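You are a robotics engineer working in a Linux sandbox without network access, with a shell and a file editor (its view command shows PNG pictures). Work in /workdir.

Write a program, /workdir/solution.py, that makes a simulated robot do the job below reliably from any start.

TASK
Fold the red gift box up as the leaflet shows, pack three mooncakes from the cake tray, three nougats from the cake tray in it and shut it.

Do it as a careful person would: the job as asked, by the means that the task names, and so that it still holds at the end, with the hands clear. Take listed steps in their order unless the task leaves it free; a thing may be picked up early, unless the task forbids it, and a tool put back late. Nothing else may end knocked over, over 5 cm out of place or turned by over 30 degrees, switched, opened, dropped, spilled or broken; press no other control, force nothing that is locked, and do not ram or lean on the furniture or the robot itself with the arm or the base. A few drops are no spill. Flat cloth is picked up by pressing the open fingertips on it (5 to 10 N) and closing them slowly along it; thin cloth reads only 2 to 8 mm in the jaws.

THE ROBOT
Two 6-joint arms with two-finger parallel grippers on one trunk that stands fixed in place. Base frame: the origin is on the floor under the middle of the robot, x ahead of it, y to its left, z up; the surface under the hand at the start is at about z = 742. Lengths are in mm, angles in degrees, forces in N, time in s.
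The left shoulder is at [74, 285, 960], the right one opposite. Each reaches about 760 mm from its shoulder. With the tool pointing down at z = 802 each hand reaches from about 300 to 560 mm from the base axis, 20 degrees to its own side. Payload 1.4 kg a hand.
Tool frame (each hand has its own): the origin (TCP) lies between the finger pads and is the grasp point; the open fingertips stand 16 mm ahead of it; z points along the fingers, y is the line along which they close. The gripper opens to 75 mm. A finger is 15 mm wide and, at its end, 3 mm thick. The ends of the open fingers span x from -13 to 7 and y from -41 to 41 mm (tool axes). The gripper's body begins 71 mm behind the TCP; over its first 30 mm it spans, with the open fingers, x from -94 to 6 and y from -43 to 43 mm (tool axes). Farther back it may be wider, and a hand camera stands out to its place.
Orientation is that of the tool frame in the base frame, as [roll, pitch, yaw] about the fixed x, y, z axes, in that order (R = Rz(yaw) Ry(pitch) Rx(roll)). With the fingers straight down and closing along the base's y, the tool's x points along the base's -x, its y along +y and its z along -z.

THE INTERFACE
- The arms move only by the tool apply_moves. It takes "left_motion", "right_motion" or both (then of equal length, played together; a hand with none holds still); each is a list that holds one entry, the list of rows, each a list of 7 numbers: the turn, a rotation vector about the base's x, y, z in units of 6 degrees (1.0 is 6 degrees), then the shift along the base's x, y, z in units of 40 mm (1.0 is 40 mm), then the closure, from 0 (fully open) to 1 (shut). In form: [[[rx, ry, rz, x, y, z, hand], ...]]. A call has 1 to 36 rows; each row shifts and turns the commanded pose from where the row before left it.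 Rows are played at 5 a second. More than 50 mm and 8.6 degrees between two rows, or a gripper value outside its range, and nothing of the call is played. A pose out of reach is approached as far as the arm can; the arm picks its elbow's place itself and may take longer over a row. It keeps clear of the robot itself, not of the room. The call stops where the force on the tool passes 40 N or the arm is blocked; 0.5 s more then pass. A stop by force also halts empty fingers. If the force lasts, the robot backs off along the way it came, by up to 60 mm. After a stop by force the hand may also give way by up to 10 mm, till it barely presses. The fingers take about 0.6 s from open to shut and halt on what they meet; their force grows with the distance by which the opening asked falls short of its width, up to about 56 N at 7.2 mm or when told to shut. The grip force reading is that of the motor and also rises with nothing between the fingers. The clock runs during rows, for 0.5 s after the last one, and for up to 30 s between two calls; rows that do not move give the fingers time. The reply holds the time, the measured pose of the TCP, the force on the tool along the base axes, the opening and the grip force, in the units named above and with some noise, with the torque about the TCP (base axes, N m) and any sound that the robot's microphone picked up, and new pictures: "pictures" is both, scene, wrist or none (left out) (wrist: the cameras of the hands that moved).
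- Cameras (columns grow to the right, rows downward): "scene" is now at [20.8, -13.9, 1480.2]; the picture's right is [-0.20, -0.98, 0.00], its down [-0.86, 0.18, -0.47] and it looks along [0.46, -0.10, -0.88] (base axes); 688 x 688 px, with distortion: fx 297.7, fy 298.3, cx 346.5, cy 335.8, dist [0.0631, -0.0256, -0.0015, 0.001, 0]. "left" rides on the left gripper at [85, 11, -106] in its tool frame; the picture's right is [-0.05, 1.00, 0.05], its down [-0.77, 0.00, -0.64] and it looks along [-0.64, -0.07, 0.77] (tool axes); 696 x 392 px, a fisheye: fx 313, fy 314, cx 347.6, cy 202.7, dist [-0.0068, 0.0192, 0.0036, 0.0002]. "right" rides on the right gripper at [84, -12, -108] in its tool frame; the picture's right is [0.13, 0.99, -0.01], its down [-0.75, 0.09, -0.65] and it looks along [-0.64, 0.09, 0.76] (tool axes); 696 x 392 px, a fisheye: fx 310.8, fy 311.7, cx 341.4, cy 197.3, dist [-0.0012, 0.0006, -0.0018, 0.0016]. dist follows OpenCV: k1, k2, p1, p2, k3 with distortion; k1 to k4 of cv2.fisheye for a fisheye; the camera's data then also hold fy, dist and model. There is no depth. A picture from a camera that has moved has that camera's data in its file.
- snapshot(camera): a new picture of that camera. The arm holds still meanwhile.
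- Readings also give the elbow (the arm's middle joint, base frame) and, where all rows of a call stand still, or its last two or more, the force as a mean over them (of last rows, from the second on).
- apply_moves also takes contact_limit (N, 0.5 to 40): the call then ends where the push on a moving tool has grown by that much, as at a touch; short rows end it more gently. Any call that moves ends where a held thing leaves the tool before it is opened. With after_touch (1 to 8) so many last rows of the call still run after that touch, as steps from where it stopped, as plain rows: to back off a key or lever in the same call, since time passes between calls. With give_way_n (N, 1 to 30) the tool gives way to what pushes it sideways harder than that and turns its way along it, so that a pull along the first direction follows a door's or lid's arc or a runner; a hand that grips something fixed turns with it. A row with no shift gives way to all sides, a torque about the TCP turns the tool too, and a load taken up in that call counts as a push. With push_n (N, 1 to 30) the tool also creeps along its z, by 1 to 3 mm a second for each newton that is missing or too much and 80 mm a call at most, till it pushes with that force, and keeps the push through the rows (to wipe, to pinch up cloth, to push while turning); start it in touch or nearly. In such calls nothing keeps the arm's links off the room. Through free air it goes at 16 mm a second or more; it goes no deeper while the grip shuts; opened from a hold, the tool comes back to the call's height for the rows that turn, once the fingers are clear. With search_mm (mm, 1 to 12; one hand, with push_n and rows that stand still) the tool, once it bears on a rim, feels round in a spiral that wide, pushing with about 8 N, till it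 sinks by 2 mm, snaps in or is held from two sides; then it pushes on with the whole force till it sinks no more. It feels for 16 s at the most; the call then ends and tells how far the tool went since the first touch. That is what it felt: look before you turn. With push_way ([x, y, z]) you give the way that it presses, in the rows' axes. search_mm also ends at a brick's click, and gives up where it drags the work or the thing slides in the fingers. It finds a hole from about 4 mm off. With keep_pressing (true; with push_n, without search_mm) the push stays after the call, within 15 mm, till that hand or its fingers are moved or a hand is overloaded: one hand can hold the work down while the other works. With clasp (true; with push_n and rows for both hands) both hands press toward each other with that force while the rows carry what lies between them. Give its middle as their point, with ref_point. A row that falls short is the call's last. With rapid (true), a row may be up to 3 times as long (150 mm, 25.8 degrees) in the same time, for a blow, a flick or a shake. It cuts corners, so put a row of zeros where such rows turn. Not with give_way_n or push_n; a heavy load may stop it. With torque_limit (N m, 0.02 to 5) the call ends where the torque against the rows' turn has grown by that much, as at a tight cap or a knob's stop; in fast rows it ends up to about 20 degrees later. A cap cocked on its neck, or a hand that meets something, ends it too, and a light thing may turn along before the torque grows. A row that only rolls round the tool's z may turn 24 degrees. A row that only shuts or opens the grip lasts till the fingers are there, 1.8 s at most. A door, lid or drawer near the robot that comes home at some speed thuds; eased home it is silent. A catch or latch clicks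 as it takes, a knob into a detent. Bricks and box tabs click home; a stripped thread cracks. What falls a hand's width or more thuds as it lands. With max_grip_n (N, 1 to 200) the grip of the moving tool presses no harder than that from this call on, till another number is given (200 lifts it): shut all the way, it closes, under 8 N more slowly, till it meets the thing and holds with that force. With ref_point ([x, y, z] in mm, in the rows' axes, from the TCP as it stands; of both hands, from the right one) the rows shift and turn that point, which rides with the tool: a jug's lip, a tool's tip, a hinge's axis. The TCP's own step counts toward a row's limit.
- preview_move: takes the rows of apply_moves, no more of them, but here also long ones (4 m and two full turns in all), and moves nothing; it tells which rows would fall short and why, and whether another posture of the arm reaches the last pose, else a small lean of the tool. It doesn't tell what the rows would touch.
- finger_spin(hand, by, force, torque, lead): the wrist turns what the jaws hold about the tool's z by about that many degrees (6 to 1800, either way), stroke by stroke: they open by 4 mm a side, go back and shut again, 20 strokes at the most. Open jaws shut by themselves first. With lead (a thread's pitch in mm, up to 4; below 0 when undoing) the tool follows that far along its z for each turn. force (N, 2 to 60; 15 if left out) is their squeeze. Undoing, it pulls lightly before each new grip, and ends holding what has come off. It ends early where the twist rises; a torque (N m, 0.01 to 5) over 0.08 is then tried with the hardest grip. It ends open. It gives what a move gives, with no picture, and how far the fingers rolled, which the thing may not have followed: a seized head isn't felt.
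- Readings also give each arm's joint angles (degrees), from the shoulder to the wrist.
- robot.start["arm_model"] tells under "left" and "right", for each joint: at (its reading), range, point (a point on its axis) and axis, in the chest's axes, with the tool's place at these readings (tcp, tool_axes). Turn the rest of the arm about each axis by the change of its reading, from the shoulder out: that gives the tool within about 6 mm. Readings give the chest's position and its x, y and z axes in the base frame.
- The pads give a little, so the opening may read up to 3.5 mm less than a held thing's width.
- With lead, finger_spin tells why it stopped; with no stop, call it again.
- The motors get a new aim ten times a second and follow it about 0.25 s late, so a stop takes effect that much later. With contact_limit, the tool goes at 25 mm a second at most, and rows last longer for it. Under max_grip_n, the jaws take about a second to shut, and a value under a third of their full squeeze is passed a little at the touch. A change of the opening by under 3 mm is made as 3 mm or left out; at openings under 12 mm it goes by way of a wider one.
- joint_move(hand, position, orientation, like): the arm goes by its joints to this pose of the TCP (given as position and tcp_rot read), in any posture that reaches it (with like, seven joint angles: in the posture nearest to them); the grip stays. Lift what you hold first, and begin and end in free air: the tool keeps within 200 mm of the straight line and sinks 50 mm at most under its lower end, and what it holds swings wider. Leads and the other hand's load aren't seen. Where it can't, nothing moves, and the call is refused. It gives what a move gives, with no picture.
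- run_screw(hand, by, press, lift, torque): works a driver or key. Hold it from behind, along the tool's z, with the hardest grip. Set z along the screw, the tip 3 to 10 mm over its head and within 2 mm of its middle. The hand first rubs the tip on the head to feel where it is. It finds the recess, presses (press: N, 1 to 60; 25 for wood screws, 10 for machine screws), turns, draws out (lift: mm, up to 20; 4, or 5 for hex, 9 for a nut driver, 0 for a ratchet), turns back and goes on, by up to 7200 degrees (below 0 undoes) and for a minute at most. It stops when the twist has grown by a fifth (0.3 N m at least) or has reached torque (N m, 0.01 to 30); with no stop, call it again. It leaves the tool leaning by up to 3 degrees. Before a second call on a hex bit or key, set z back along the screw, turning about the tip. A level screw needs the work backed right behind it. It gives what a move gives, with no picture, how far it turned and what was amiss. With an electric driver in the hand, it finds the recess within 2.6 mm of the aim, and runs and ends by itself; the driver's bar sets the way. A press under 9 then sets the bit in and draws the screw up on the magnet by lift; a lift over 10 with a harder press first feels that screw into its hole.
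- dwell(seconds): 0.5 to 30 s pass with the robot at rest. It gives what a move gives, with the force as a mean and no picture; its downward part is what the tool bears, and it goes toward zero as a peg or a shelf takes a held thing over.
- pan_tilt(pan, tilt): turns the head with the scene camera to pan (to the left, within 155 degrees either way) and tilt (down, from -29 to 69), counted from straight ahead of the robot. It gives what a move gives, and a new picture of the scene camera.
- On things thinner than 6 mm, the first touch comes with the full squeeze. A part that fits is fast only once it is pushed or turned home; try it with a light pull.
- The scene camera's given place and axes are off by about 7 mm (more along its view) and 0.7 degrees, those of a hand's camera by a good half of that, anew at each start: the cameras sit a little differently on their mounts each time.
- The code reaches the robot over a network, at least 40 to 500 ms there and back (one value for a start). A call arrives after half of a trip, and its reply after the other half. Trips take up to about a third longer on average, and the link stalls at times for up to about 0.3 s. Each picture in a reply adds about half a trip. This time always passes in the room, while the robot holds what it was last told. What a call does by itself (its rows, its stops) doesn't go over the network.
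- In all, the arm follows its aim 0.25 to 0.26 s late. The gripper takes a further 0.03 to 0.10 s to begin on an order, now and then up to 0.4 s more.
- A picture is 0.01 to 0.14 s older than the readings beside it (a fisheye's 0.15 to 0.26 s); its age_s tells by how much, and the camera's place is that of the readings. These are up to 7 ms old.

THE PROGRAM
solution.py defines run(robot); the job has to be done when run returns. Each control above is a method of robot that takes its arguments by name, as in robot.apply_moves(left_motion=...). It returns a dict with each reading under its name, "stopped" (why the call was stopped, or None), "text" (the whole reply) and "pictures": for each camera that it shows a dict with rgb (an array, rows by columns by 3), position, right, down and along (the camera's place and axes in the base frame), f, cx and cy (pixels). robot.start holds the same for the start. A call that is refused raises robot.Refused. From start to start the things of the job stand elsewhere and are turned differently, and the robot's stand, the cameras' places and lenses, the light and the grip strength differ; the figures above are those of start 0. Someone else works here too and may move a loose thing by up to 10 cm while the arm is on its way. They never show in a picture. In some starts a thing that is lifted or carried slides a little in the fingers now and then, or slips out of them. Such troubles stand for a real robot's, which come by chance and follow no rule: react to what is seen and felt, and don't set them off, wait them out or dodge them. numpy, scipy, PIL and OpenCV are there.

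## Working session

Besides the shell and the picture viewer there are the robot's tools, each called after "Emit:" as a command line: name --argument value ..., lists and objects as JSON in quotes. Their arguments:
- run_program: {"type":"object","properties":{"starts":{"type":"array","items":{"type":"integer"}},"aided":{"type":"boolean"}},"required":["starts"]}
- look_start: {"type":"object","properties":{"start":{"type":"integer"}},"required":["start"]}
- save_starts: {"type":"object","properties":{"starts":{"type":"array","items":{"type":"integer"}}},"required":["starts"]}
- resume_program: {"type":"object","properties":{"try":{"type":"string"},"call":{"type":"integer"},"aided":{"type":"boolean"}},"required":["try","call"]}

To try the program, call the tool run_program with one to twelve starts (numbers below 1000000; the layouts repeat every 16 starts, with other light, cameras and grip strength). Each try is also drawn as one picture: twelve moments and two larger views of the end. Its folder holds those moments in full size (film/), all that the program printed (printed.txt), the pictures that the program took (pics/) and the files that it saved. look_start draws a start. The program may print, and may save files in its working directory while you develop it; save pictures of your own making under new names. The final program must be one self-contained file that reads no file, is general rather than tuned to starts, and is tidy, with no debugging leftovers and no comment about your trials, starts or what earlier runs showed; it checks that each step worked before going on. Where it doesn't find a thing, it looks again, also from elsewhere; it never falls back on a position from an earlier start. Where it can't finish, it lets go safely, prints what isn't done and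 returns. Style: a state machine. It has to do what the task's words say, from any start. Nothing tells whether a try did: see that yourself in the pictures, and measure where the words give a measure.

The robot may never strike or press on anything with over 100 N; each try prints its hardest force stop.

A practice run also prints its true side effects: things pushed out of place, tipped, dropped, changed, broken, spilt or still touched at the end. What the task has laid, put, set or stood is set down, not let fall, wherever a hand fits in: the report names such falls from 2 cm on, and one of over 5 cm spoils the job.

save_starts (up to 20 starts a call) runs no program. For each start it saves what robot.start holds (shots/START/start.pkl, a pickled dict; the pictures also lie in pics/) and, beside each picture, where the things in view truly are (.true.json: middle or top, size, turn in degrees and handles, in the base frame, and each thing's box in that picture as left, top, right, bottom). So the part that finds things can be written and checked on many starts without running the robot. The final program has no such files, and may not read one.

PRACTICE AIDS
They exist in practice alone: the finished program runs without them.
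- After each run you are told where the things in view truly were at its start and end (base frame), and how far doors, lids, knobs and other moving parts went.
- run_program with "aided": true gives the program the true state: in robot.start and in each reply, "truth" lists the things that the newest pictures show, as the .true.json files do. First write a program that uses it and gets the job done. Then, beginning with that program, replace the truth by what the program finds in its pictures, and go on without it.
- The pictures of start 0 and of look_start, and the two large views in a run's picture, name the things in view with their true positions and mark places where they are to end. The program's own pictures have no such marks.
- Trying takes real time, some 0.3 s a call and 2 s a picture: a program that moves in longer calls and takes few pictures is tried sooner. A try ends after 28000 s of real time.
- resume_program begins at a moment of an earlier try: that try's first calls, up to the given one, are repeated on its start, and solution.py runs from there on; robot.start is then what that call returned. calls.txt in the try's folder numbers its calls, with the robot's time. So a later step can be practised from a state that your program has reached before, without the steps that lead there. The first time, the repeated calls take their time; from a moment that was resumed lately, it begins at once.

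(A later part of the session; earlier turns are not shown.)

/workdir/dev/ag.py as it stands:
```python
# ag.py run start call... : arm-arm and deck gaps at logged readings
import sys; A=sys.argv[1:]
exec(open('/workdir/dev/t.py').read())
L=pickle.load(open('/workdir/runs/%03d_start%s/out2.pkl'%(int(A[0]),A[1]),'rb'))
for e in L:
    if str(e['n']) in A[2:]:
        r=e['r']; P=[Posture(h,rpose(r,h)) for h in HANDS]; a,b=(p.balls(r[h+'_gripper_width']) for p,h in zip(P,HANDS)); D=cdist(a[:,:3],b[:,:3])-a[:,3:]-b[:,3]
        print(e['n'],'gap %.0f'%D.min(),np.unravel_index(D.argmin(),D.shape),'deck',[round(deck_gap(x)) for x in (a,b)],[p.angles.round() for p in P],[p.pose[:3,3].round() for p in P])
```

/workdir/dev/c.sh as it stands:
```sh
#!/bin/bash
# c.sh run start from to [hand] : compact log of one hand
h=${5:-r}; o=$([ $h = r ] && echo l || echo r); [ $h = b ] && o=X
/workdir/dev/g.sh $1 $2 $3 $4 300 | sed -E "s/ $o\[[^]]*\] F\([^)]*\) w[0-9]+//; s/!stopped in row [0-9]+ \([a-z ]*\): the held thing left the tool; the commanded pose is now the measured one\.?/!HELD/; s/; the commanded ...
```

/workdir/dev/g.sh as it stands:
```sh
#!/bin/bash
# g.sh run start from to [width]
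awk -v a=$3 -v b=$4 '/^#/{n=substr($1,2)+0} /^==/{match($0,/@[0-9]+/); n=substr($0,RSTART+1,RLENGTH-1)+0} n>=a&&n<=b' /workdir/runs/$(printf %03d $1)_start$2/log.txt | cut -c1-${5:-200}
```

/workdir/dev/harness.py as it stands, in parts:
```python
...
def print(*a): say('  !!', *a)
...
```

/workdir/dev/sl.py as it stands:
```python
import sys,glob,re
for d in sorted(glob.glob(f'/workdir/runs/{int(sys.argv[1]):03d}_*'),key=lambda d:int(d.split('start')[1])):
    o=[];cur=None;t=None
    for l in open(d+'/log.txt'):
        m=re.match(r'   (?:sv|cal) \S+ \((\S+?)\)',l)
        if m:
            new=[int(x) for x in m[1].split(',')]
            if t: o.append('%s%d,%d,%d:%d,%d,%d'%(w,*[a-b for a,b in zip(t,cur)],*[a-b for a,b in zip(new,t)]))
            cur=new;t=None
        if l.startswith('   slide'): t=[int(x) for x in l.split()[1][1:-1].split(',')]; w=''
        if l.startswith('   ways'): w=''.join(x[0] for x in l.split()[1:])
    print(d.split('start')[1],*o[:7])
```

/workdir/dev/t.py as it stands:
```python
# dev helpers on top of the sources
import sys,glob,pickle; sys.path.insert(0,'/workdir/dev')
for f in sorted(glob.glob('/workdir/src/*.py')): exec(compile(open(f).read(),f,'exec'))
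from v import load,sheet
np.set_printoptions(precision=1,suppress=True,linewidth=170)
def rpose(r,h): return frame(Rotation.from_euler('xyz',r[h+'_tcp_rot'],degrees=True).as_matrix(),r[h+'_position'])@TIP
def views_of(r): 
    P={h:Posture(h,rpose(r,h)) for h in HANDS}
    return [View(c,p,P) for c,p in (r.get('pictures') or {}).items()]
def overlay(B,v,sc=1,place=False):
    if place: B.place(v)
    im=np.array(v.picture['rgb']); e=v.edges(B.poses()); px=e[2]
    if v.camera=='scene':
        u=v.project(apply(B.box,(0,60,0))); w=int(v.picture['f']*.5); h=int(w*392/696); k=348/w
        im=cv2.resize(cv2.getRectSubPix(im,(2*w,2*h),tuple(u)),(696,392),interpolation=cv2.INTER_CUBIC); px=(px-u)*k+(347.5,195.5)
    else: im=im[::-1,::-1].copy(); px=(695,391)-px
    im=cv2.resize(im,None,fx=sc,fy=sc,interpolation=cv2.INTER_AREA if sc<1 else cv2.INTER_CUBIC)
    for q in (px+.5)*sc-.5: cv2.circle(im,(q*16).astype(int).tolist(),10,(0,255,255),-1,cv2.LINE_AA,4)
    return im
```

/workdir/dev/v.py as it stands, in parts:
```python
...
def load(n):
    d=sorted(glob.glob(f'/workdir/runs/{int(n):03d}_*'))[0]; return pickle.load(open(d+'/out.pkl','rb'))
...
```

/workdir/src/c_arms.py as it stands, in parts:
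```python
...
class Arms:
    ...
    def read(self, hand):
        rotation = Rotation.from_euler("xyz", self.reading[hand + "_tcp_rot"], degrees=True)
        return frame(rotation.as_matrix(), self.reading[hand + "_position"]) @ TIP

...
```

```bash
cd /workdir; bash dev/c.sh 96 5 606 631 b | cut -c1-170 | tail -18; echo; bash dev/c.sh 96 0 300 339 b | cut -c1-170 | grep -v -E "^#[0-9]+ [lr]\[[^]]*\] F\([^)]*\) w0$"
```

```text
#617 l[-25 5 151] F(-4 5 0) w0 r[-0 -83 49] F(1 -0 15) w0 lid=40
#618 l[-27 -33 156] F(-2 12 28) w0 r[-1 -95 48] F(0 -9 19) w0 rgb=(399,16,767,4,13) lf=85 lfe=90 llw=81
#619 rgb=(399,15,769,4,15) lf=88 llw=79
#620 r[-1 -91 50] F(7 -11 17) w0 rgb=(398,15,769,4,15) wt=86 iw=93 lf=95 lfe=91
#621 l[-27 -61 159] F(-2 10 31) w0 rgb=(399,11,780,4,23) fw=91 lf=120 llw=78
#622 l[-27 -78 159] F(-4 6 33) w0 rgb=(399,7,789,4,29) wt=87 lf=145 fw=90 rlw=92
#623 l[-28 -96 175] F(-1 2 6) w0 !stopped in row 2 (left hand): the force on the tool passed its limit at 45 N (the readings are from after the stop) rgb=(391,5,792,8,32)
  !! shut lid: stopped in row 2 (left hand): the force on the tool passed its limit at 45 N (the readings are from after the stop)
== shut lid @623 t=1493 cpu=148
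#624 l[-29 -99 183] F(0 1 11) w21 r[-2 -110 45] F(0 -2 2) w22 rgb=(389,7,792,10,31) lf=134
#625 l[-30 -90 186] F(2 0 3) w22 r[-1 -108 57] F(-0 -2 -2) w22 rgb=(388,9,787,10,28) lf=128
#626 l[-21 -80 185] F(-4 2 0) w22 r[13 -104 72] F(-5 -3 -1) w22 B(386,-46,38) lf=108 iw=94 lid=38
#627 l[-89 180 144] F(-0 1 3) w75 r[-96 -147 158] F(2 1 0) w75 B(400,-35,30) lf=74 lid=61
#628 B(401,-36,30)
   sv 0.26 (381,10,-51)e(-20,46,-1,-81) bw=87(26) lid=59(61) rbe=130(91)
  !! recover: the box does not look as expected
== recover @630 t=1502 cpu=150
#631 l[-179 58 144] F(-1 2 4) w75 r[78 -136 159] F(-2 -1 -1) w75

#302 l[-110 215 5] F(1 -0 1) w72
#303 l[-111 214 2] F(-1 1 4) w72
#304 l[-111 214 2] F(1 -1 7) w72
#305 l[-96 213 21] F(-10 5 -5) w73 r[73 190 -6] F(2 -3 18) w0 rgb=(351,-72,747,-25,2) llw=12 rlw=2
#307 l[-116 216 19] F(3 -2 -1) w72 r[77 188 -6] F(3 1 19) w0 B(350,-72,-25) llw=0 rlw=1 lf=1
#308 l[-109 215 4] F(1 0 1) w72
#309 l[-111 214 1] F(-3 4 3) w72
#310 l[-111 214 1] F(-2 0 11) w72
#311 l[-85 213 29] F(-13 7 2) w73 r[74 188 -7] F(9 -1 18) w0 B(352,-74,-26) llw=36
#313 l[-117 217 20] F(3 -0 -2) w72 r[79 187 -7] F(2 1 20) w0 llw=16
#314 l[-114 216 2] F(-3 1 9) w72 r[79 187 -7] F(1 2 20) w0
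#315 l[-49 212 20] F(-3 2 6) w25 r[78 187 -7] F(4 2 20) w0 llw=150
#317 l[-84 215 58] F(0 0 -2) w40 r[78 187 -7] F(0 1 21) w0 llw=89
#318 r[77 186 10] F(6 4 -2) w0 B(351,-75,-26)
#319 l[-217 328 157] F(-2 -0 -0) w75 r[-78 37 158] F(3 4 1) w75
   sv 0.96 (346,-85,-27)e(-5,-10,2,-1) llw=86(89)
== crease lid @322 t=723 cpu=87
#323 l[-109 213 71] F(-1 0 0) w72 r[75 199 71] F(1 2 2) w0
   ways l(-7,1,2,6,72)6 r(76,200)26
#331 l[-92 214 36] F(-3 2 0) w35 r[75 194 -5] F(-1 3 19) w0
#332 l[-55 217 8] F(-0 -1 1) w25 r[74 193 -6] F(1 2 19) w0
#334 l[-81 215 58] F(4 -0 -3) w34 r[74 192 -6] F(1 3 20) w0 llw=83
#336 l[-224 322 156] F(-0 0 0) w75 r[-80 33 156] F(1 0 -1) w75
   sv 0.95 (345,-86,-27)e(-6,-11,2,-1)
== crease lid @339 t=762 cpu=89
```

```bash
cd /workdir && python - <<'E'
import pickle,re
for k in (2,3,5,6,7):
    t=open(f'/workdir/runs/096_start{k}/log.txt').read(); n=int(re.findall(r'== place cake @(\d+)',t)[-1])
    L=pickle.load(open(f'/workdir/runs/096_start{k}/out2.pkl','rb'))
    o=[]
    for e in L:
        if n<=e['n']<=n+20:
            T={t['name'].replace('red gift box ',''):t for t in e['r'].get('truth') or []}
            s=' '.join('%.0f'%T[x]['now'] if x in T else '-' for x in ('lid','left lid wing','right lid wing','left side','right side','left back ear','right back ear'))
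            if not o or o[-1]!=s: o.append(s)
    print(k,' | '.join(o[:9]))
E
python dev/p.py 96.5 607:l 607:r -s 0.8 2>&1 | tail -1; bash dev/c.sh 96 5 603 616 l | cut -c1-100 | grep -v "^#[0-9]*$"
```

```text
2 - - - 89 - 89 90 | -1 - 93 89 - - - | 6 82 93 - - - - | 8 82 93 - - - - | 9 - 93 89 - - - | 25 - 93 89 - - - | 39 - 93 89 - - - | 53 87 93 - - - - | 61 87 93 - - - -
3 - - - 89 89 84 - | -1 - 93 89 - - - | 5 83 93 - - - - | 7 83 93 - - - - | 11 83 93 - - - - | 26 83 93 - - - - | 40 83 93 - - - - | 54 87 93 - - - - | 55 87 93 - - - -
5 - - - 89 - 83 91 | -1 82 - - 89 - - | 5 82 97 - - - - | 7 82 97 - - - - | 11 82 97 - - - - | 26 82 97 - - - - | 40 82 97 - - - - | 40 81 97 - - - - | 40 79 97 - - - -
6 - - - 89 89 85 - | -1 82 - - 89 - - | -0 82 - - 89 - - | 6 82 95 - - - - | 7 82 95 - - - - | 10 82 95 - - - - | 26 82 95 - - - - | 40 82 95 - - - - | 54 87 95 - - - -
7 - - - 89 89 83 90 | -1 83 - 89 89 - - | -1 83 - - 89 - - | 6 83 93 - - - - | 8 83 93 - - - - | 11 83 93 - - - - | 27 83 93 - - - - | 40 83 93 - - - - | 54 87 93 - - - -
ValueError: max() iterable argument is empty
#612 l[-26 264 57] F(3 3 -2) w0
#613 l[-26 173 151] F(1 1 -3) w0 lid=5
#614 l[-26 116 171] F(-4 2 -1) w0 lid=7
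#615 l[-26 64 176] F(-4 2 -1) w0 lid=11
#616 l[-25 30 167] F(-1 3 -2) w0 lid=26 lfe=91
```

```bash
cd /workdir; F='^#[0-9]+( [lr]\[[^]]*\] F\([^)]*\) w[0-9]+)+$'; bash dev/c.sh 96 3 234 260 b | cut -c1-150 | grep -v -E "$F"; echo; for a in "3 78 80" "3 133 135" "3 562 564" "7 331 333" "7 352 354" "2 428 430" "6 83 85"; do set -- $a; bash dev/g.sh 96 $1 $(($2-14)) $3 | grep ways | tail -1; bash dev/c.sh 96 $a b | grep "^#" | cut -c1-150 | tail -2; done
```

```text
   ways l(0,250)0 r(0,-55)26
#241 l[38 190 -0] F(-12 3 15) w0 r[-101 -72 0] F(4 3 12) w0 B(455,11,12) ls=79
#242 l[49 180 -0] F(-12 1 16) w0 r[-111 -74 -0] F(4 5 11) w0 B(454,4,9)
   sv 0.97 (464,11,10)e(10,7,-1,1) rbe=123(90)
   slide (440,0,10)
#248 l[-1 66 71] F(1 -1 0) w0 r[-442 -560 259] F(0 -2 1) w75 rbe=89
   ways l(0,66)0
#254 l[-24 58 0] F(6 2 14) w0 B(440,-5,9)
#255 l[-25 58 0] F(6 1 12) w0 B(438,-6,9)
#256 l[-25 59 19] F(0 0 -0) w0 B(437,-6,9)
   sv 0.97 (447,1,11)e(10,7,-1,2) rbe=123(89)
   slide (440,0,11)

#79 rgb=(480,54,745,32,2)
#80 l[77 30 3] F(-0 -0 2) w0 r[-116 32 22] F(-2 -1 -0) w72 !stopped in row 5 (left hand): the force on the tool passed its limit at 40 N (the readings
   ways l(-66,1,12,6,72)13 r(-76,62)26
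#133 l[108 67 24] F(13 5 -2) w73 r[-78 58 0] F(-6 -5 23) w0 rgb=(483,61,746,32,2) rs=12
#135 l[112 67 23] F(1 -0 0) w72 r[-77 59 1] F(-4 -4 4) w10 !stopped in row 3 (right hand): the force on the tool passed its limit at 40 N (the reading
#563 l[77 231 -0] F(-2 -1 21) w0 r[-114 213 0] F(-5 -8 2) w72
#564 l[79 225 4] F(-1 -0 5) w0 r[-97 215 20] F(1 0 0) w49 !stopped in row 9 (left hand): the force on the tool passed its limit at 40 N (the readings 
#331 l[72 225 -3] F(3 3 18) w0 r[-97 211 17] F(-11 -6 -2) w73 rgb=(424,-89,738,14,2) llw=13 rlw=2
#333 l[74 223 -1] F(-7 2 3) w0 r[-104 213 17] F(-1 -3 0) w72 !right hand out of reach, approached as far as the arm can: row 4 (row 4: the arm would m
   ways r(-7,1,12,6,72)13 l(76,224)26
#352 l[76 224 0] F(2 -1 21) w0 r[-96 209 16] F(-10 -5 -1) w73 rgb=(425,-89,739,14,3) llw=9 rlw=2
#354 l[73 222 4] F(-4 -1 2) w0 r[-102 210 17] F(-1 -2 1) w72 !stopped in row 4 (left hand): the force on the tool passed its limit at 40 N (the readin
#429 rgb=(398,-25,743,9,3) iw=117 wt=63
#430 l[0 60 1] F(-1 -1 3) w0 r[-46 -87 27] F(-2 -1 6) w8 !stopped in row 3 (right hand): the force on the tool passed its limit at 40 N (the readings 
   ways l(0,-1,2,6,72)6 r(76,0)14
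#83 l[-110 1 30] F(-11 1 -4) w73 r[71 -7 -3] F(3 2 20) w0 rgb=(379,-5,738,-4,3) ls=13 rs=3 bw=1
#85 l[-125 0 24] F(0 -2 -1) w72 r[77 -7 -3] F(-2 -1 22) w0 !left hand out of reach, approached as far as the arm can: row 4 (row 4: the arm would meet
```

```bash
cd /workdir && cat > dev/pr.py <<'E'
# prise statistics: the angles after each stroke of a bend
import sys,glob,re
for run in sys.argv[1:]:
  for d in sorted(glob.glob(f'/workdir/runs/{int(run):03d}_*'),key=lambda d:int(d.split('start')[1])):
    L=open(d+'/log.txt').read().split('\n'); o=[]
    for i,l in enumerate(L):
        m=re.match(r'   ways (\w)\((-?\d+,-?1,-?\d+),\d+,\d+\)',l)
        if not m: continue
        j=next(k for k in range(i,len(L)) if L[k].startswith('==')); S=' '.join(s for s in L[i+1:j] if s[0]=='#')
        A=re.findall(r' (ls|rs|fw|llw|rlw|lf)=(-?\d+)',S); N=[a for a,_ in A]; n=max(N,key=N.count,default='?')
        o.append('%s %s%s %s:%s'%(S.split()[0] if S else '',m[1],m[2],n,','.join(v for a,v in A if a==n)))
    print(d.split('start')[1],' | '.join(o))
E
python dev/pr.py 96
```

```text
0 #62 l33,1,2 ls:10,132,133,78 | #92 r66,-1,12 rs:18,22,6,45,22,134,79 | #203 r0,-1,2 fw:11,0,24,7,94,53 | #297 l-7,-1,2 llw:12,0,36,16,150,89 | #326 l-7,1,2 llw:83 | #343 l-7,-1,12 ?: | #360 l-7,1,2 llw:86,82 | #377 l-7,-1,2 llw:84 | #395 l5,1,12 llw:85,83 | #411 l5,-1,2 llw:88,84 | #428 l17,1,2 llw:86,84 | #445 l16,-1,12 llw:83 | #478 r-7,1,12 llw:172,103
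2 #64 r33,-1,2 ls:15,0,37,17,138,81 | #110 l-33,1,12 rs:0,1 | #140 l-66,1,12 rs:0,1 | #185 l-66,1,2 rs:14,2,40,41,20,133,78 | #316 r0,-1,2 fw:11,0,1 | #363 r0,-1,2 fw:12,0,20,5,93,53 | #498 r-7,1,12 llw:13,0,39,19,156,157,93 | #533 l-5,-1,2 rlw:23,24,9,94,96,54,157,93 | #563 l0,1,2 lf:10,0,15,0 | #595 l0,1,2 lf:10,0,6,134,79
3 #66 r33,-1,2 ls:14,0 | #91 r66,1,2 ls:13,0,42,20,134,79 | #127 l-66,1,12 rs:12,0 | #146 l-66,1,12 rs:12,0,8,136,80 | #422 r0,-1,2 fw:10,0,91,51 | #540 r-7,1,12 llw:11,0,15,0 | #576 r17,1,12 llw:11,0,14,0 | #610 r5,1,12 llw:12,0,33,15,152,90 | #647 l-5,-1,2 rlw:23,9,82,83,46,156,93 | #679 l0,1,2 lf:10,0,36,37,17,138,82
5 #65 r-33,-1,2 ls:23,8,60,78,43,135,80 | #109 l-33,1,12 rs:24,9,56,76,42,136,137,81 | #239 r0,-1,2 fw:11,0,16,2,92,52 | #329 r-7,1,12 llw:13,0,1,2 | #355 r-7,1,12 llw:16,17,4,37,17,155,156,93 | #382 l-5,-1,-8 rlw:22,8,49,81,44,161,163,97 | #410 l0,1,2 lf:12,0,36,17,140,83
6 #76 l0,-1,2 ls:13,0 | #96 r33,1,12 ls:3,136,81,80 | #122 r66,-1,12 rs:0 | #152 l-33,-1,-8 rs:6,136,137,81 | #257 r0,-1,2 fw:12,0,1,0 | #287 r0,-1,2 ?: | #317 r0,-1,12 fw:11,0,21,6,94,53 | #401 r-7,1,12 ?: | #430 r-7,1,12 rlw:1 | #474 l-7,-1,12 llw:1 | #501 l5,-1,12 llw:0,2 | #528 l5,1,2 llw:13,1,44,22,148,88 | #558 l-7,-1,2 llw:170,102 | #575 l7,-1,2 rlw:25,10,79,80,45,158,160,95 | #608 l0,1,2 lf:9,0,40,20,138,82
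7 #52 r0,1,12 ls:14,0,36,16,136,80 | #99 l-66,1,12 rs:11,0,40,19,130,77 | #227 r0,-1,2 fw:11,0,84,47 | #317 r-7,1,2 llw:13,0 | #344 r-7,1,12 llw:9,0 | #365 r5,1,12 llw:13,0,33,15,158,94 | #400 l-28,-1,-8 rlw:21,8,50,78,43,23,156,93 | #429 l0,1,2 lf:12,0,36,38,17,138,82
```

```bash
cd /workdir && sed -n '/^def hand_balls/,/^class Posture/p' src/a_geometry.py; for a in "96 3 78 80 133 135 563 564" "96 7 331 333 352 354 373 375" "96 6 83 85" "94 4 434 435" "94 8 385 457 458"; do python dev/ag.py $a | sed -E 's/np.int64//g; s/array//g; s/ +/ /g; s/\.//g' | cut -c1-125; done
```

```text
def hand_balls(pose, opening):
    """Balls that cover the fingers from their tips on (8), then the hand and its camera (8)."""
    jaw = np.array([(0, 2, -8), (-10, 2, -28), (-22, 6, -56), (-66, 8, -74), (-12, 0, -95), (-76, 0, -95)])
    jaw = jaw + scaled(np.maximum(np.asarray(opening)[..., None] / 2, [0, 0, 0, 0, 40, 40]), Y)
    jaws = apply(pose, np.repeat(jaw, 2, -2) * np.tile([(1, 1, 1), (1, -1, 1)], (6, 1)))
    body = apply(pose, [(-46, 0, -120), (-46, 0, -150), (25, 0, -135), (85, 0, -128)])
    return balls_at(np.concatenate([jaws, body], -2), [*np.repeat([8, 14, 22, 22, 24, 24], 2), 33, 33, 16, 26])


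class Posture:
78 gap 81 ((15), (15)) deck [45, 72] [([17, 66, 53, 52, 81, 8]), ([40, 45, 90, 42, 92, 98])] [([525, 118, 740]), ([374, 10, 7
80 gap 88 ((15), (15)) deck [46, 73] [([17, 66, 53, 51, 81, 8]), ([40, 44, 91, 43, 92, 98])] [([531, 117, 744]), ([369, 7, 76
133 gap 75 ((7), (11)) deck [42, 66] [([ 14, 69, 41, 67, 78, -42]), ([48, 51, 85, 23, 97, 16])] [([541, 173, 766]), ([391, 58
135 gap 77 ((7), (11)) deck [42, 66] [([ 14, 69, 41, 66, 78, -42]), ([48, 50, 85, 23, 97, 16])] [([543, 176, 764]), ([392, 60
563 gap 67 ((8), (7)) deck [66, 54] [([ 2, 50, 94, 31, 68, 103]), ([ 61, 60, 64, 47, 87, -36])] [([500, 178, 739]), ([314, 12
564 gap 48 ((20), (16)) deck [66, 49] [([ 2, 50, 94, 30, 66, 104]), ([ 59, 64, 51, 57, 84, -38])] [([502, 172, 743]), ([330, 
331 gap 41 ((28), (19)) deck [63, 29] [([16, 53, 83, 51, 92, 74]), ([ 68, 53, 76, 43, 94, -36])] [([439, 156, 731]), ([272, 1
333 gap 42 ((28), (19)) deck [64, 24] [([16, 53, 83, 50, 92, 74]), ([ 68, 52, 77, 43, 93, -36])] [([442, 153, 733]), ([265, 1
352 gap 49 ((28), (16)) deck [47, 33] [([ 7, 66, 66, 66, 70, 63]), ([ 65, 45, 90, 29, 88, -39])] [([441, 153, 738]), ([273, 1
354 gap 49 ((28), (16)) deck [47, 30] [([ 7, 66, 65, 67, 69, 63]), ([ 65, 45, 91, 29, 87, -38])] [([439, 150, 742]), ([268, 1
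373 gap 62 ((28), (16)) deck [62, 25] [([16, 54, 81, 50, 95, 74]), ([ 66, 48, 89, 27, 87, -37])] [([452, 155, 730]), ([262, 1
375 gap 63 ((28), (16)) deck [62, 25] [([16, 54, 81, 50, 95, 74]), ([ 66, 48, 89, 27, 87, -37])] [([452, 155, 730]), ([262, 1
83 gap 63 ((16), (23)) deck [28, 57] [([ 63, 34, 107, 29, 92, -31]), ([27, 58, 75, 42, 80, 76])] [([257, -16, 765]), ([447, -
85 gap 71 ((16), (27)) deck [13, 57] [([ 65, 34, 109, 28, 91, -30]), ([27, 57, 76, 40, 80, 76])] [([241, -16, 759]), ([453, -
434 gap 86 ((9), (8)) deck [84, 69] [([ 4, 33, 115, 33, 87, 8]), ([47, 48, 90, 18, 88, 40])] [([356, 264, 754]), ([374, 88, 7
435 gap 62 ((9), (8)) deck [86, 70] [([ 9, 31, 111, 40, 92, 12]), ([47, 47, 90, 17, 88, 41])] [([358, 251, 777]), ([378, 96, 
385 gap 58 ((8), (7)) deck [77, 41] [([ -4, 40, 115, 19, 63, 98]), ([ 67, 56, 66, 44, 89, -35])] [([443, 203, 750]), ([279, 1
457 gap 64 ((5), (8)) deck [89, 54] [([ 2, 26, 120, 29, 86, 14]), ([46, 60, 66, 41, 87, 79])] [([361, 266, 771]), ([387, 116,
458 gap 67 ((5), (8)) deck [89, 54] [([ 2, 26, 119, 30, 87, 14]), ([46, 60, 66, 41, 87, 79])] [([359, 270, 773]), ([390, 121,
```

```bash
cd /workdir && python dev/sl.py 96 2>&1 | cut -c1-420; grep -h -o "would meet[^;]*;" runs/096_start{6,7}/log.txt; bash dev/c.sh 96 2 768 790 r | cut -c1-200 | grep -v -E "^#[0-9]+ r\[[^]]*\] F\([^)]*\) w6[0-9]$" | head -30; echo;  bash dev/c.sh 96 3 802 827 r | cut -c1-200 | grep -v -E "^#[0-9]+ r\[[^]]*\] F\([^)]*\) w6[0-9]$"
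```

```text
0 l-5,-84,0:-8,17,-1 l-82,-126,0:5,11,-5 lr137,28,42:-35,-15,-13
2 l-50,-266,0:128,96,19 l-90,-69,0:15,7,2 l-15,84,0:6,-19,1 lr-62,-100,-38:22,9,10 lr-40,-11,-10:23,3,6 r29,-1,0:-5,0,-1 lr-8,14,-22:5,-4,6
3 l14,-216,0:9,29,2 lr-51,-70,-33:24,11,10 l-24,-11,0:7,1,1 l-7,-1,0:7,0,0 l-6,0,0:7,0,1 l-7,0,0:5,0,0 l-5,0,0:5,0,0
5 l66,-256,0:-4,39,2 l-80,-40,0:16,-2,2 lr-15,4,-37:12,4,11 l20,-91,0:3,6,2 l-31,118,0:12,-19,1
6 l19,-225,0:-23,17,-2 l23,-17,0:-4,3,0 l15,-83,0:0,9,2 lr-56,-40,-15:18,6,5 l34,123,0:-4,-12,0
7 l-96,-101,0:19,8,1 lr-56,-8,-19:17,-4,5 lr38,-115,9:-13,15,-4 lr-33,82,-25:9,-12,5
would meet the robot's body;
would meet the robot's body;
would meet the robot's body;
would meet the robot's body;
#770 r[96 -260 4] F(-1 -1 0) w48
#771 r[96 -261 35] F(0 0 -2) w48
== take cake @771 t=1729 cpu=187
#772 r[56 -183 72] F(1 0 -1) w29 !HELD
  !! place cake: stopped in row 6 (right hand): the held thing left the tool
== place cake @772 t=1731 cpu=187
#774 r[56 -183 86] F(1 0 -2) w22
#775 r[69 -180 100] F(-3 -1 -1) w22
#776 r[-67 -171 158] F(2 0 -1) w75
   sv 0.96 (403,-37,-8)e(-8,1,2,0) wt=90(81)
== recover @779 t=1741 cpu=187
#780 r[-190 -614 261] F(-0 2 -2) w75
   tray (482,-352,118)(200,269) 0.70 e(-3,5) m
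== find cakes @782 t=1751 cpu=190
#783 r[-7 -267 149] F(-3 -1 -2) w75
#785 r[92 -250 52] F(-3 -1 1) w75
   cake m (4,-9,0) 50 0.86 e(-2,-10,-0)

#805 r[75 -344 3] F(-1 -0 -0) w44
#806 r[74 -343 35] F(1 0 -2) w43
== take cake @806 t=1745 cpu=240
#807 r[74 -343 45] F(-0 -0 -0) w13 !HELD
  !! place cake: stopped in row 1 (right hand): the held thing left the tool
== place cake @807 t=1747 cpu=240
#808 r[74 -343 45] F(1 -1 1) w22
#809 r[74 -343 59] F(0 -0 -2) w22
#810 r[86 -342 73] F(-4 0 0) w22
#811 r[-73 -168 160] F(-1 0 -2) w75
   sv 0.93 (451,-32,-6)e(12,9,-1,1) wt=90(80) iw=90(99) rfe=89(77) rbe=126(89)
== recover @814 t=1758 cpu=240
#815 r[-257 -618 260] F(0 1 1) w75
   tray (531,-353,-2)(205,276) 0.58 e(16,4) mnnn
== find cakes @817 t=1767 cpu=244
#818 r[-13 -293 150] F(-3 0 -0) w75
#820 r[77 -345 53] F(0 1 -1) w75
   cake n (1,-8,0) 58 0.59 e(22,-16,-19)
#822 r[79 -352 32] F(-5 1 1) w75
#823 r[78 -352 17] F(-4 2 20) w75
#824 r[78 -352 16] F(-3 1 26) w75
#825 r[80 -352 20] F(-1 1 1) w0
#826 r[82 -345 21] F(0 2 2) w72 ct=(515,-363,746,177,0)
  !! take cake: the fingers did not close on the cake
== take cake @826 t=1793 cpu=244
#827 r[82 -344 21] F(-2 0 4) w72
```

```bash
cd /workdir && wc -l src/*.py && cat src/g_job.py
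```

```text
  368 src/a_geometry.py
  317 src/b_sight.py
  131 src/bb_things.py
  157 src/c_arms.py
   69 src/d_plan.py
  241 src/e_ways.py
  319 src/f_worker.py
  339 src/g_job.py
 1941 total

# ---------------------------------------------------------------- the job

SIDES = [name for name in FOLDS if name.endswith("side")]
EARS = sorted((name for name in FOLDS if name.endswith("ear")), key=lambda name: "front" in name)
LID_PANELS = {"left lid wing": (93, 87), "right lid wing": (93, 87), "lid flap": (84, 70)}  # wanted and least angle at rest
PER_KIND = 3
CAKE_GRIP = 4
GRIP_HEIGHT = 5


def any_angle(name):
    return [{name: angle} for angle in range(0, 130, 3)]


LATCHED = dict.fromkeys(front(0, 0), 90)
FRONTS = [LATCHED] + [front(wall, knee) for wall in (0, 4, *range(10, 67, 7)) for knee in (*range(0, 50, 5), *range(50, 130, 15))]
LIDS = [{"back wall": wall, "lid": lid} for wall in range(0, 91, 8) for lid in range(0, 91, 6) if lid < wall + 40]


class Job(Worker):
    """The states of the job. Each first checks whether its aim is met, works on it if not, and names the next state."""

    def __init__(self, robot):
        super().__init__(robot)
        self.state = self.interrupted = "find box"
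        self.visits, self.setbacks = Counter(), 0
        self.home = self.carried = self.source = None

    def find_box(self):
        if self.belief.update([self.overview(self.visits[self.state], (0, 90, 180, 270))]) < 0.5:
            self.belief.loosen(20)
            raise Trouble("the flat box is not in sight")
        self.calibrate()
        return "find tray"

    def find_tray(self):
        view = self.overview(self.visits[self.state])
        self.see_tray(view)
        self.table = find_table(view, np.array([self.supply, self.belief.box[:3, 3]]))
        self.clutter = find_clutter(view, self.level, np.r_[card_balls(self.belief.poses()), cake_balls(self.cakes)])
        return "clear tray"

    def clear_tray(self):
        place = parking(self.tray, self.cakes, self.server, self.room_for_tray)
        if length(place - self.supply) < 25 or self.visits[self.state] > 3:
            return "raise sides"
        self.see_tray(self.view_from_above(self.supply))
        self.home = self.supply if self.home is None else self.home
        self.drag_tray(place)
        return "clear tray"

    def raise_sides(self):
        names = [name for name in SIDES if self.belief.angles[name] < 68]
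        if not names:
            return "tuck ears"
        self.bend(Crease(self.belief.angles, names[0]), 140)
        self.survey(names[0], any_angle(names[0]))
        return "raise sides"

    def tuck_ears(self, target=138):
        names = [name for name in EARS if self.belief.angles[name] < 72]
        if not names:
            return "raise front"
        name = names[0]
        rotation, _ = self.team_up(tucking(self.belief.angles, name, target))
        crease, start = Crease(self.belief.angles, name), self.belief.angles[name]
        self.stroke([on_ear(crease, rotation, start, 9)], 15)
        for angles in np.linspace(start, target, 15).reshape(3, -1):
            self.stroke([on_ear(crease, rotation, angle) for angle in angles], 12)
        self.belief.expect_fold(name, SET * target + 4)
        self.arms.wait(6)
        self.stroke([raised(on_ear(crease, rotation, target - 25, 1), height) for height in (0, 45)]
                    + [raised(on_side(crease, rotation, 28), height) for height in (35, 0)], 15)
        self.stroke([on_side(crease, rotation, 0)])
        self.stroke([raised(on_side(crease, rotation, 16), height) for height in (0, 35)], 15)
        self.lift(self.holder)
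        self.survey(name, any_angle(name))
        return "tuck ears"

    def raise_front(self):
        angles = self.belief.angles
        if angles["front wall"] > 40:
            return "roll front"
        self.bend(Front(angles), 162, rolling({**angles, **front(*ROLL[0][:2])}))
        self.survey("front wall", FRONTS)
        return "raise front"

    def roll_front(self):
        arms, angles = self.arms, self.belief.angles
        wall, knee = angles["front wall"], angles["wall top"] + angles["inner wall"]
        if wall > 80:  # only its tabs keep it upright
            return "crease lid"
        place, _ = self.team_up(rolling(angles))
        self.stroke([on_front(*place, wall, knee, 62, room=20)], 15)
        for stage in (stage for stage in ROLL if sum(stage[:2]) >= wall + knee):
            self.stroke([on_front(*place, *stage)], 10)
            for _ in range(8):  # the ears slowly give way under the inner wall
                if arms.force(self.actor)[2] > 22:
                    arms.wait(3)
        self.press_tabs(place)
        end = self.at_rest(self.actor)._replace(opening=30)
        self.stroke([end, end, raised(end, 60)], 20, max_grip_n=200)
        self.lift(self.holder)
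        for name in [*SIDES, *EARS[2:], *LATCHED]:
            self.belief.expect_fold(name, 89, 2)
        self.survey("front wall", FRONTS)
        return "roll front"

    def press_tabs(self, place):
        """A light pinch keeps the tabs over their slots while the ridge is pressed down until they click."""
        arms = self.arms
        arms.heard = ""
        for grip in (8, 14, 5):
            self.stroke([astride(*place, -12)] * 3, 10, max_grip_n=grip)
            for pitch in range(-22, -41, -1):
                self.stroke([astride(*place, pitch)], 10)
                if arms.force(self.actor)[2] > 27:
                    arms.wait(2)
                if "click" in arms.heard:
                    return
                if length(arms.force(self.actor)) > 35:
                    break

    def crease_lid(self):
        """The wings and the flap are creased while the table still backs the lid."""
        names = [name for name, (_, least) in LID_PANELS.items() if self.belief.angles[name] < least]
        if not names:
            return "raise back"
        name, angle = names[0], self.belief.angles[names[0]]
        wanted = LID_PANELS[name][0]
        self.bend(Crease(self.belief.angles, name), min((wanted + (wanted - angle) * (angle > 65)) / SET, 172))
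        self.survey(name, any_angle(name))
        return "crease lid"

    def raise_back(self):
        angles = self.belief.angles
        if angles["back wall"] > 16:
            return "find cakes"
        grip, _ = self.team_up(hoisting(angles), packing(self.belief.box, self.server), shutting({**angles, "back wall": 27}))
        self.stroke([on_wing(*grip, angles["back wall"], 40)])
        self.move(10, 5, dict(max_grip_n=15), **{self.actor: [on_wing(*grip, angles["back wall"], 0)]})
        for angle in range(10, 71, 15):
            self.stroke([on_wing(*grip, angle, 0, 1)])
        self.belief.expect_fold("back wall", 27)
        self.arms.wait(6)
        self.stroke([on_wing(*grip, 55, 0, 0.5), on_wing(*grip, 34, 0)])
        end = on_wing(*grip, 34, 40)
        self.move(10, 3, dict(max_grip_n=200), **{self.actor: [end]})
        self.stroke([Goal(shifted(end.pose, (0, -25, 50)))], 20)
        self.lift(self.holder)
        self.survey("back wall", LIDS)
        return "raise back"

    def missing(self):
        return [kind for kind in KINDS if sum(cake.kind == kind for cake in self.packed) < PER_KIND]

    def find_cakes(self):
        self.make_room(packing(self.belief.box, self.server), shutting(self.belief.angles))
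        self.see_tray(self.overview(self.visits[self.state]))
        if not any(cake.kind in self.missing() for cake in self.cakes):
            raise Trouble("no more cakes are in sight")
        return "take cake"

    def take_cake(self):
        arms, hand = self.arms, self.server
        if not self.missing():
            return "shut lid"
        feet = [cake.foot for cake in self.cakes if cake.kind in self.missing()]
        if feet:
            self.see_cakes(self.view_from_above(np.mean(feet, 0)))
        grips = list(cake_grips(self.cakes, self.missing(), self.tray, self.belief.box, hand))
        if not grips:
            return "find cakes"
        cake, yaw = self.choose(Work(Ways(grips, hands=[hand])), np.eye(4), self.room_for_hand)[hand].choice
        self.serve(at_cake(cake.foot, yaw, 50, OPEN).pose)
        seen = fit_cake(self.hide_packed(self.look(hand)), cake, 20)
        if seen.match < 0.5 or abs(wrapped(seen.yaw - yaw, 90)) > 20:
            return "find cakes"
        at = partial(at_cake, seen.foot, yaw + wrapped(seen.yaw - yaw, 90))
        arms.move(15, 1, **{hand: [at(30, seen.size + 15)]})
        height = arms.touch(**{hand: at(3, None)})[hand] + 1.5 + GRIP_HEIGHT
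        arms.move(10, 6, dict(max_grip_n=CAKE_GRIP), **{hand: [at(height, None), at(height, None), at(height, 0)]})
        if abs(arms.width(hand) - seen.size) > 7:
            arms.move(10, 3, **{hand: [at(height, seen.size + 15)]})
            raise Trouble("the fingers did not close on the cake")
        self.carried, self.source = seen._replace(size=arms.width(hand) + 1), at(height, 0)
        self.cakes = [known for known in self.cakes if known is not cake]
        arms.move(12, **{hand: [at(height + 32, 0)]})
        return "place cake"

    def place_cake(self):
        arms, hand, cake = self.arms, self.server, self.carried
        if not arms.carries(hand):
            return "find cakes"
        ahead = np.sign(self.belief.box[0, 0]) * X
        place = cell(cake.kind, (1 - sum(known.kind == cake.kind for known in self.packed)) * (cake.size + 3) * ahead[0])
        self.serve(self.belief.box @ at_cake(place, bearing(ahead), 70, 0).pose)
        view, = self.glance(hand)
        held = fit_cake(self.belief.place(view), cake._replace(foot=arms.tip(hand) - GRIP_HEIGHT * Z), 12, 0.5)
        if held.match < 0.3 or not arms.carries(hand):
            raise Trouble("the cake has slipped")
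        offset = (held.foot - arms.tip(hand)) @ self.belief.box[:3, 0] * X
        self.move(10, 1, **{hand: [at_cake(place - offset - back * ahead, bearing(ahead), GRIP_HEIGHT + height, 0)
                                   for back, height in ((6, 55), (6, 12), (6, 4), (0, 3), (0, 0.5))]})
        end = self.at_rest(hand)._replace(opening=arms.width(hand) + 8)
        self.move(8, 3, **{hand: [end]})
        self.move(15, **{hand: [raised(end, 70)]})
        seen = fit_cake(self.hide_packed(self.look(hand)), cake._replace(foot=apply(self.belief.box, place)), 12, 0.5)
        foot = apply(np.linalg.inv(self.belief.box), seen.foot)
        if seen.match < 0.2 or length(foot - place) > 14 or abs(foot[0]) + seen.size / 2 > 89:
            return "find cakes"
        self.packed.append(seen._replace(foot=place, yaw=0))
        return "take cake"

    def shut_lid(self):
        wall, lid = self.belief.angles["back wall"], self.belief.angles["lid"]
        if wall + lid > 173:
            return "clear box"
        place, guide = self.team_up(shutting(self.belief.angles))
        guides = [on_ridge(*guide, *stage) for stage in GUIDE]
        self.stroke([on_lid(*place, wall, lid, *stage) for stage in ((0, 12), (40, 8), (40,))], 15)
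        for stage in SWING:
            self.stroke([on_lid(*place, *stage)], 15)
        self.arms.wait(4)
        self.move(6, 1, **{self.holder: [self.at_rest(self.holder), *guides[1:4]]})
        for stage in TUCK:
            self.move(8, **{self.actor: [on_lid(*place, *stage)]})
        self.move(10, **{self.holder: guides[4:]})
        for stage in (*SEAT, *((*SEAT[-1], 0, down) for down in (2, 5, 10))):
            self.move(8, 3, **{self.actor: [on_lid(*place, *stage)]})
        self.move(10, **{self.actor: [on_lid(*place, *SEAT[-1], room) for room in (1, 30)]})
        self.arms.wait(3)
        for name in LIDS[0]:
            self.belief.expect_fold(name, 88)
        self.belief.find_folds([self.look("scene")], LIDS)
        self.survey("floor", LIDS)
        return "shut lid"

    def clear_box(self):
        """Push the box out of the way by which the tray goes back."""
        if self.home is None:
            return "done"
        self.see_tray(self.overview(self.visits[self.state]))
        lane = np.concatenate([rim_balls(self.tray)[::2] + np.r_[share * (self.home - self.supply), 0]
                               for share in np.linspace(0, 1, 8)])
        card = card_balls(self.belief.poses())
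        if gap(card, lane) > 12:
            return "return tray"
        box, options = self.belief.box, []
        for normal, distance in product((X, Y, -X, -Y), range(20, 361, 20)):
            target = box @ frame(origin=distance * normal)
            moved = card + np.r_[(target - box)[:3, 3], 0]
            if self.fits(box, target) and inset(self.table, moved[:, :3]).min() > -20:
                options += shoves(normal, distance, 0.1 * distance + 5 * max(30 - gap(moved, lane), 0))
        if not options:
            raise Trouble("the box cannot be pushed clear of the tray's place")
        ways = self.choose(Work(Ways(options)), box, self.room._replace(obstacles=self.clutter))
        (hand, way), = ways.items()
        self.hover(ways)
        self.move(15, **{hand: way.goals[:1]})
        self.move(10, 1, **{hand: way.goals[1:]})
        self.belief.expect_box(box @ frame(origin=way.choice), 10)
        self.survey()
        return "clear box"

    def return_tray(self):
        self.see_tray(self.view_from_above(self.supply))
        if length(self.home - self.supply) < 25:
            return "done"
        self.drag_tray(self.home)
        return "return tray"

    def recover(self):
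        """After a trouble: let go, look at the box afresh, and take up the state that was interrupted."""
        self.let_go()
        if self.setbacks > 1:
            for hand, pose in AWAY.items():
                self.arms.escape(hand, within_reach(hand, pose))
        if len(self.belief.mount) == len(HANDS):
            doubtful = {"raise sides": map(any_angle, SIDES), "tuck ears": map(any_angle, EARS), "raise front": [FRONTS],
                        "roll front": [FRONTS], "crease lid": map(any_angle, LID_PANELS),
                        "raise back": [LIDS], "shut lid": [LIDS]}
            self.survey("floor", *doubtful.get(self.interrupted, []))
        return "place cake" if any(map(self.arms.carries, HANDS)) else self.interrupted

    def step(self):
        """Run the present state once."""
        self.visits[self.state] += 1
        if self.visits[self.state] > STATES[self.state].visits:
            self.state = "stuck"
            return
        if self.state != "recover":
            self.interrupted = self.state
        try:
            self.state, self.setbacks = STATES[self.state].act(self), 0
        except (Trouble, self.robot.Refused) as trouble:
            print(f"{self.state}: {trouble}")
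            self.state, self.setbacks = "recover", self.setbacks + 1

    def finish(self):
        """Put back a cake that is still carried, take the hands away, and say what is left undone."""
        try:
            for hand in filter(self.arms.carries, HANDS):
                self.arms.travel(self.headroom, **{hand: raised(self.source, 30)})
                self.arms.move(10, 3, **{hand: [self.source, self.source._replace(opening=self.carried.size + 12)]})
            self.go(max(self.headroom, 900), **AWAY)
        except (Trouble, self.robot.Refused) as trouble:
            print(f"finish: {trouble}")
        if self.state != "done":
            print("Not done:", ", ".join(list(STATES)[list(STATES).index(self.interrupted):-1]))


State = namedtuple("State", "act visits")
STATES = {
    "find box": State(Job.find_box, 4),
    "find tray": State(Job.find_tray, 4),
    "clear tray": State(Job.clear_tray, 5),
    "raise sides": State(Job.raise_sides, 8),
    "tuck ears": State(Job.tuck_ears, 10),
    "raise front": State(Job.raise_front, 6),
    "roll front": State(Job.roll_front, 5),
    "crease lid": State(Job.crease_lid, 10),
    "raise back": State(Job.raise_back, 5),
    "find cakes": State(Job.find_cakes, 9),
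    "take cake": State(Job.take_cake, 16),
    "place cake": State(Job.place_cake, 16),
    "shut lid": State(Job.shut_lid, 5),
    "clear box": State(Job.clear_box, 6),
    "return tray": State(Job.return_tray, 6),
    "recover": State(Job.recover, 16),
}


def run(robot):
    job = Job(robot)
    while job.state in STATES:
        job.step()
    job.finish()
```

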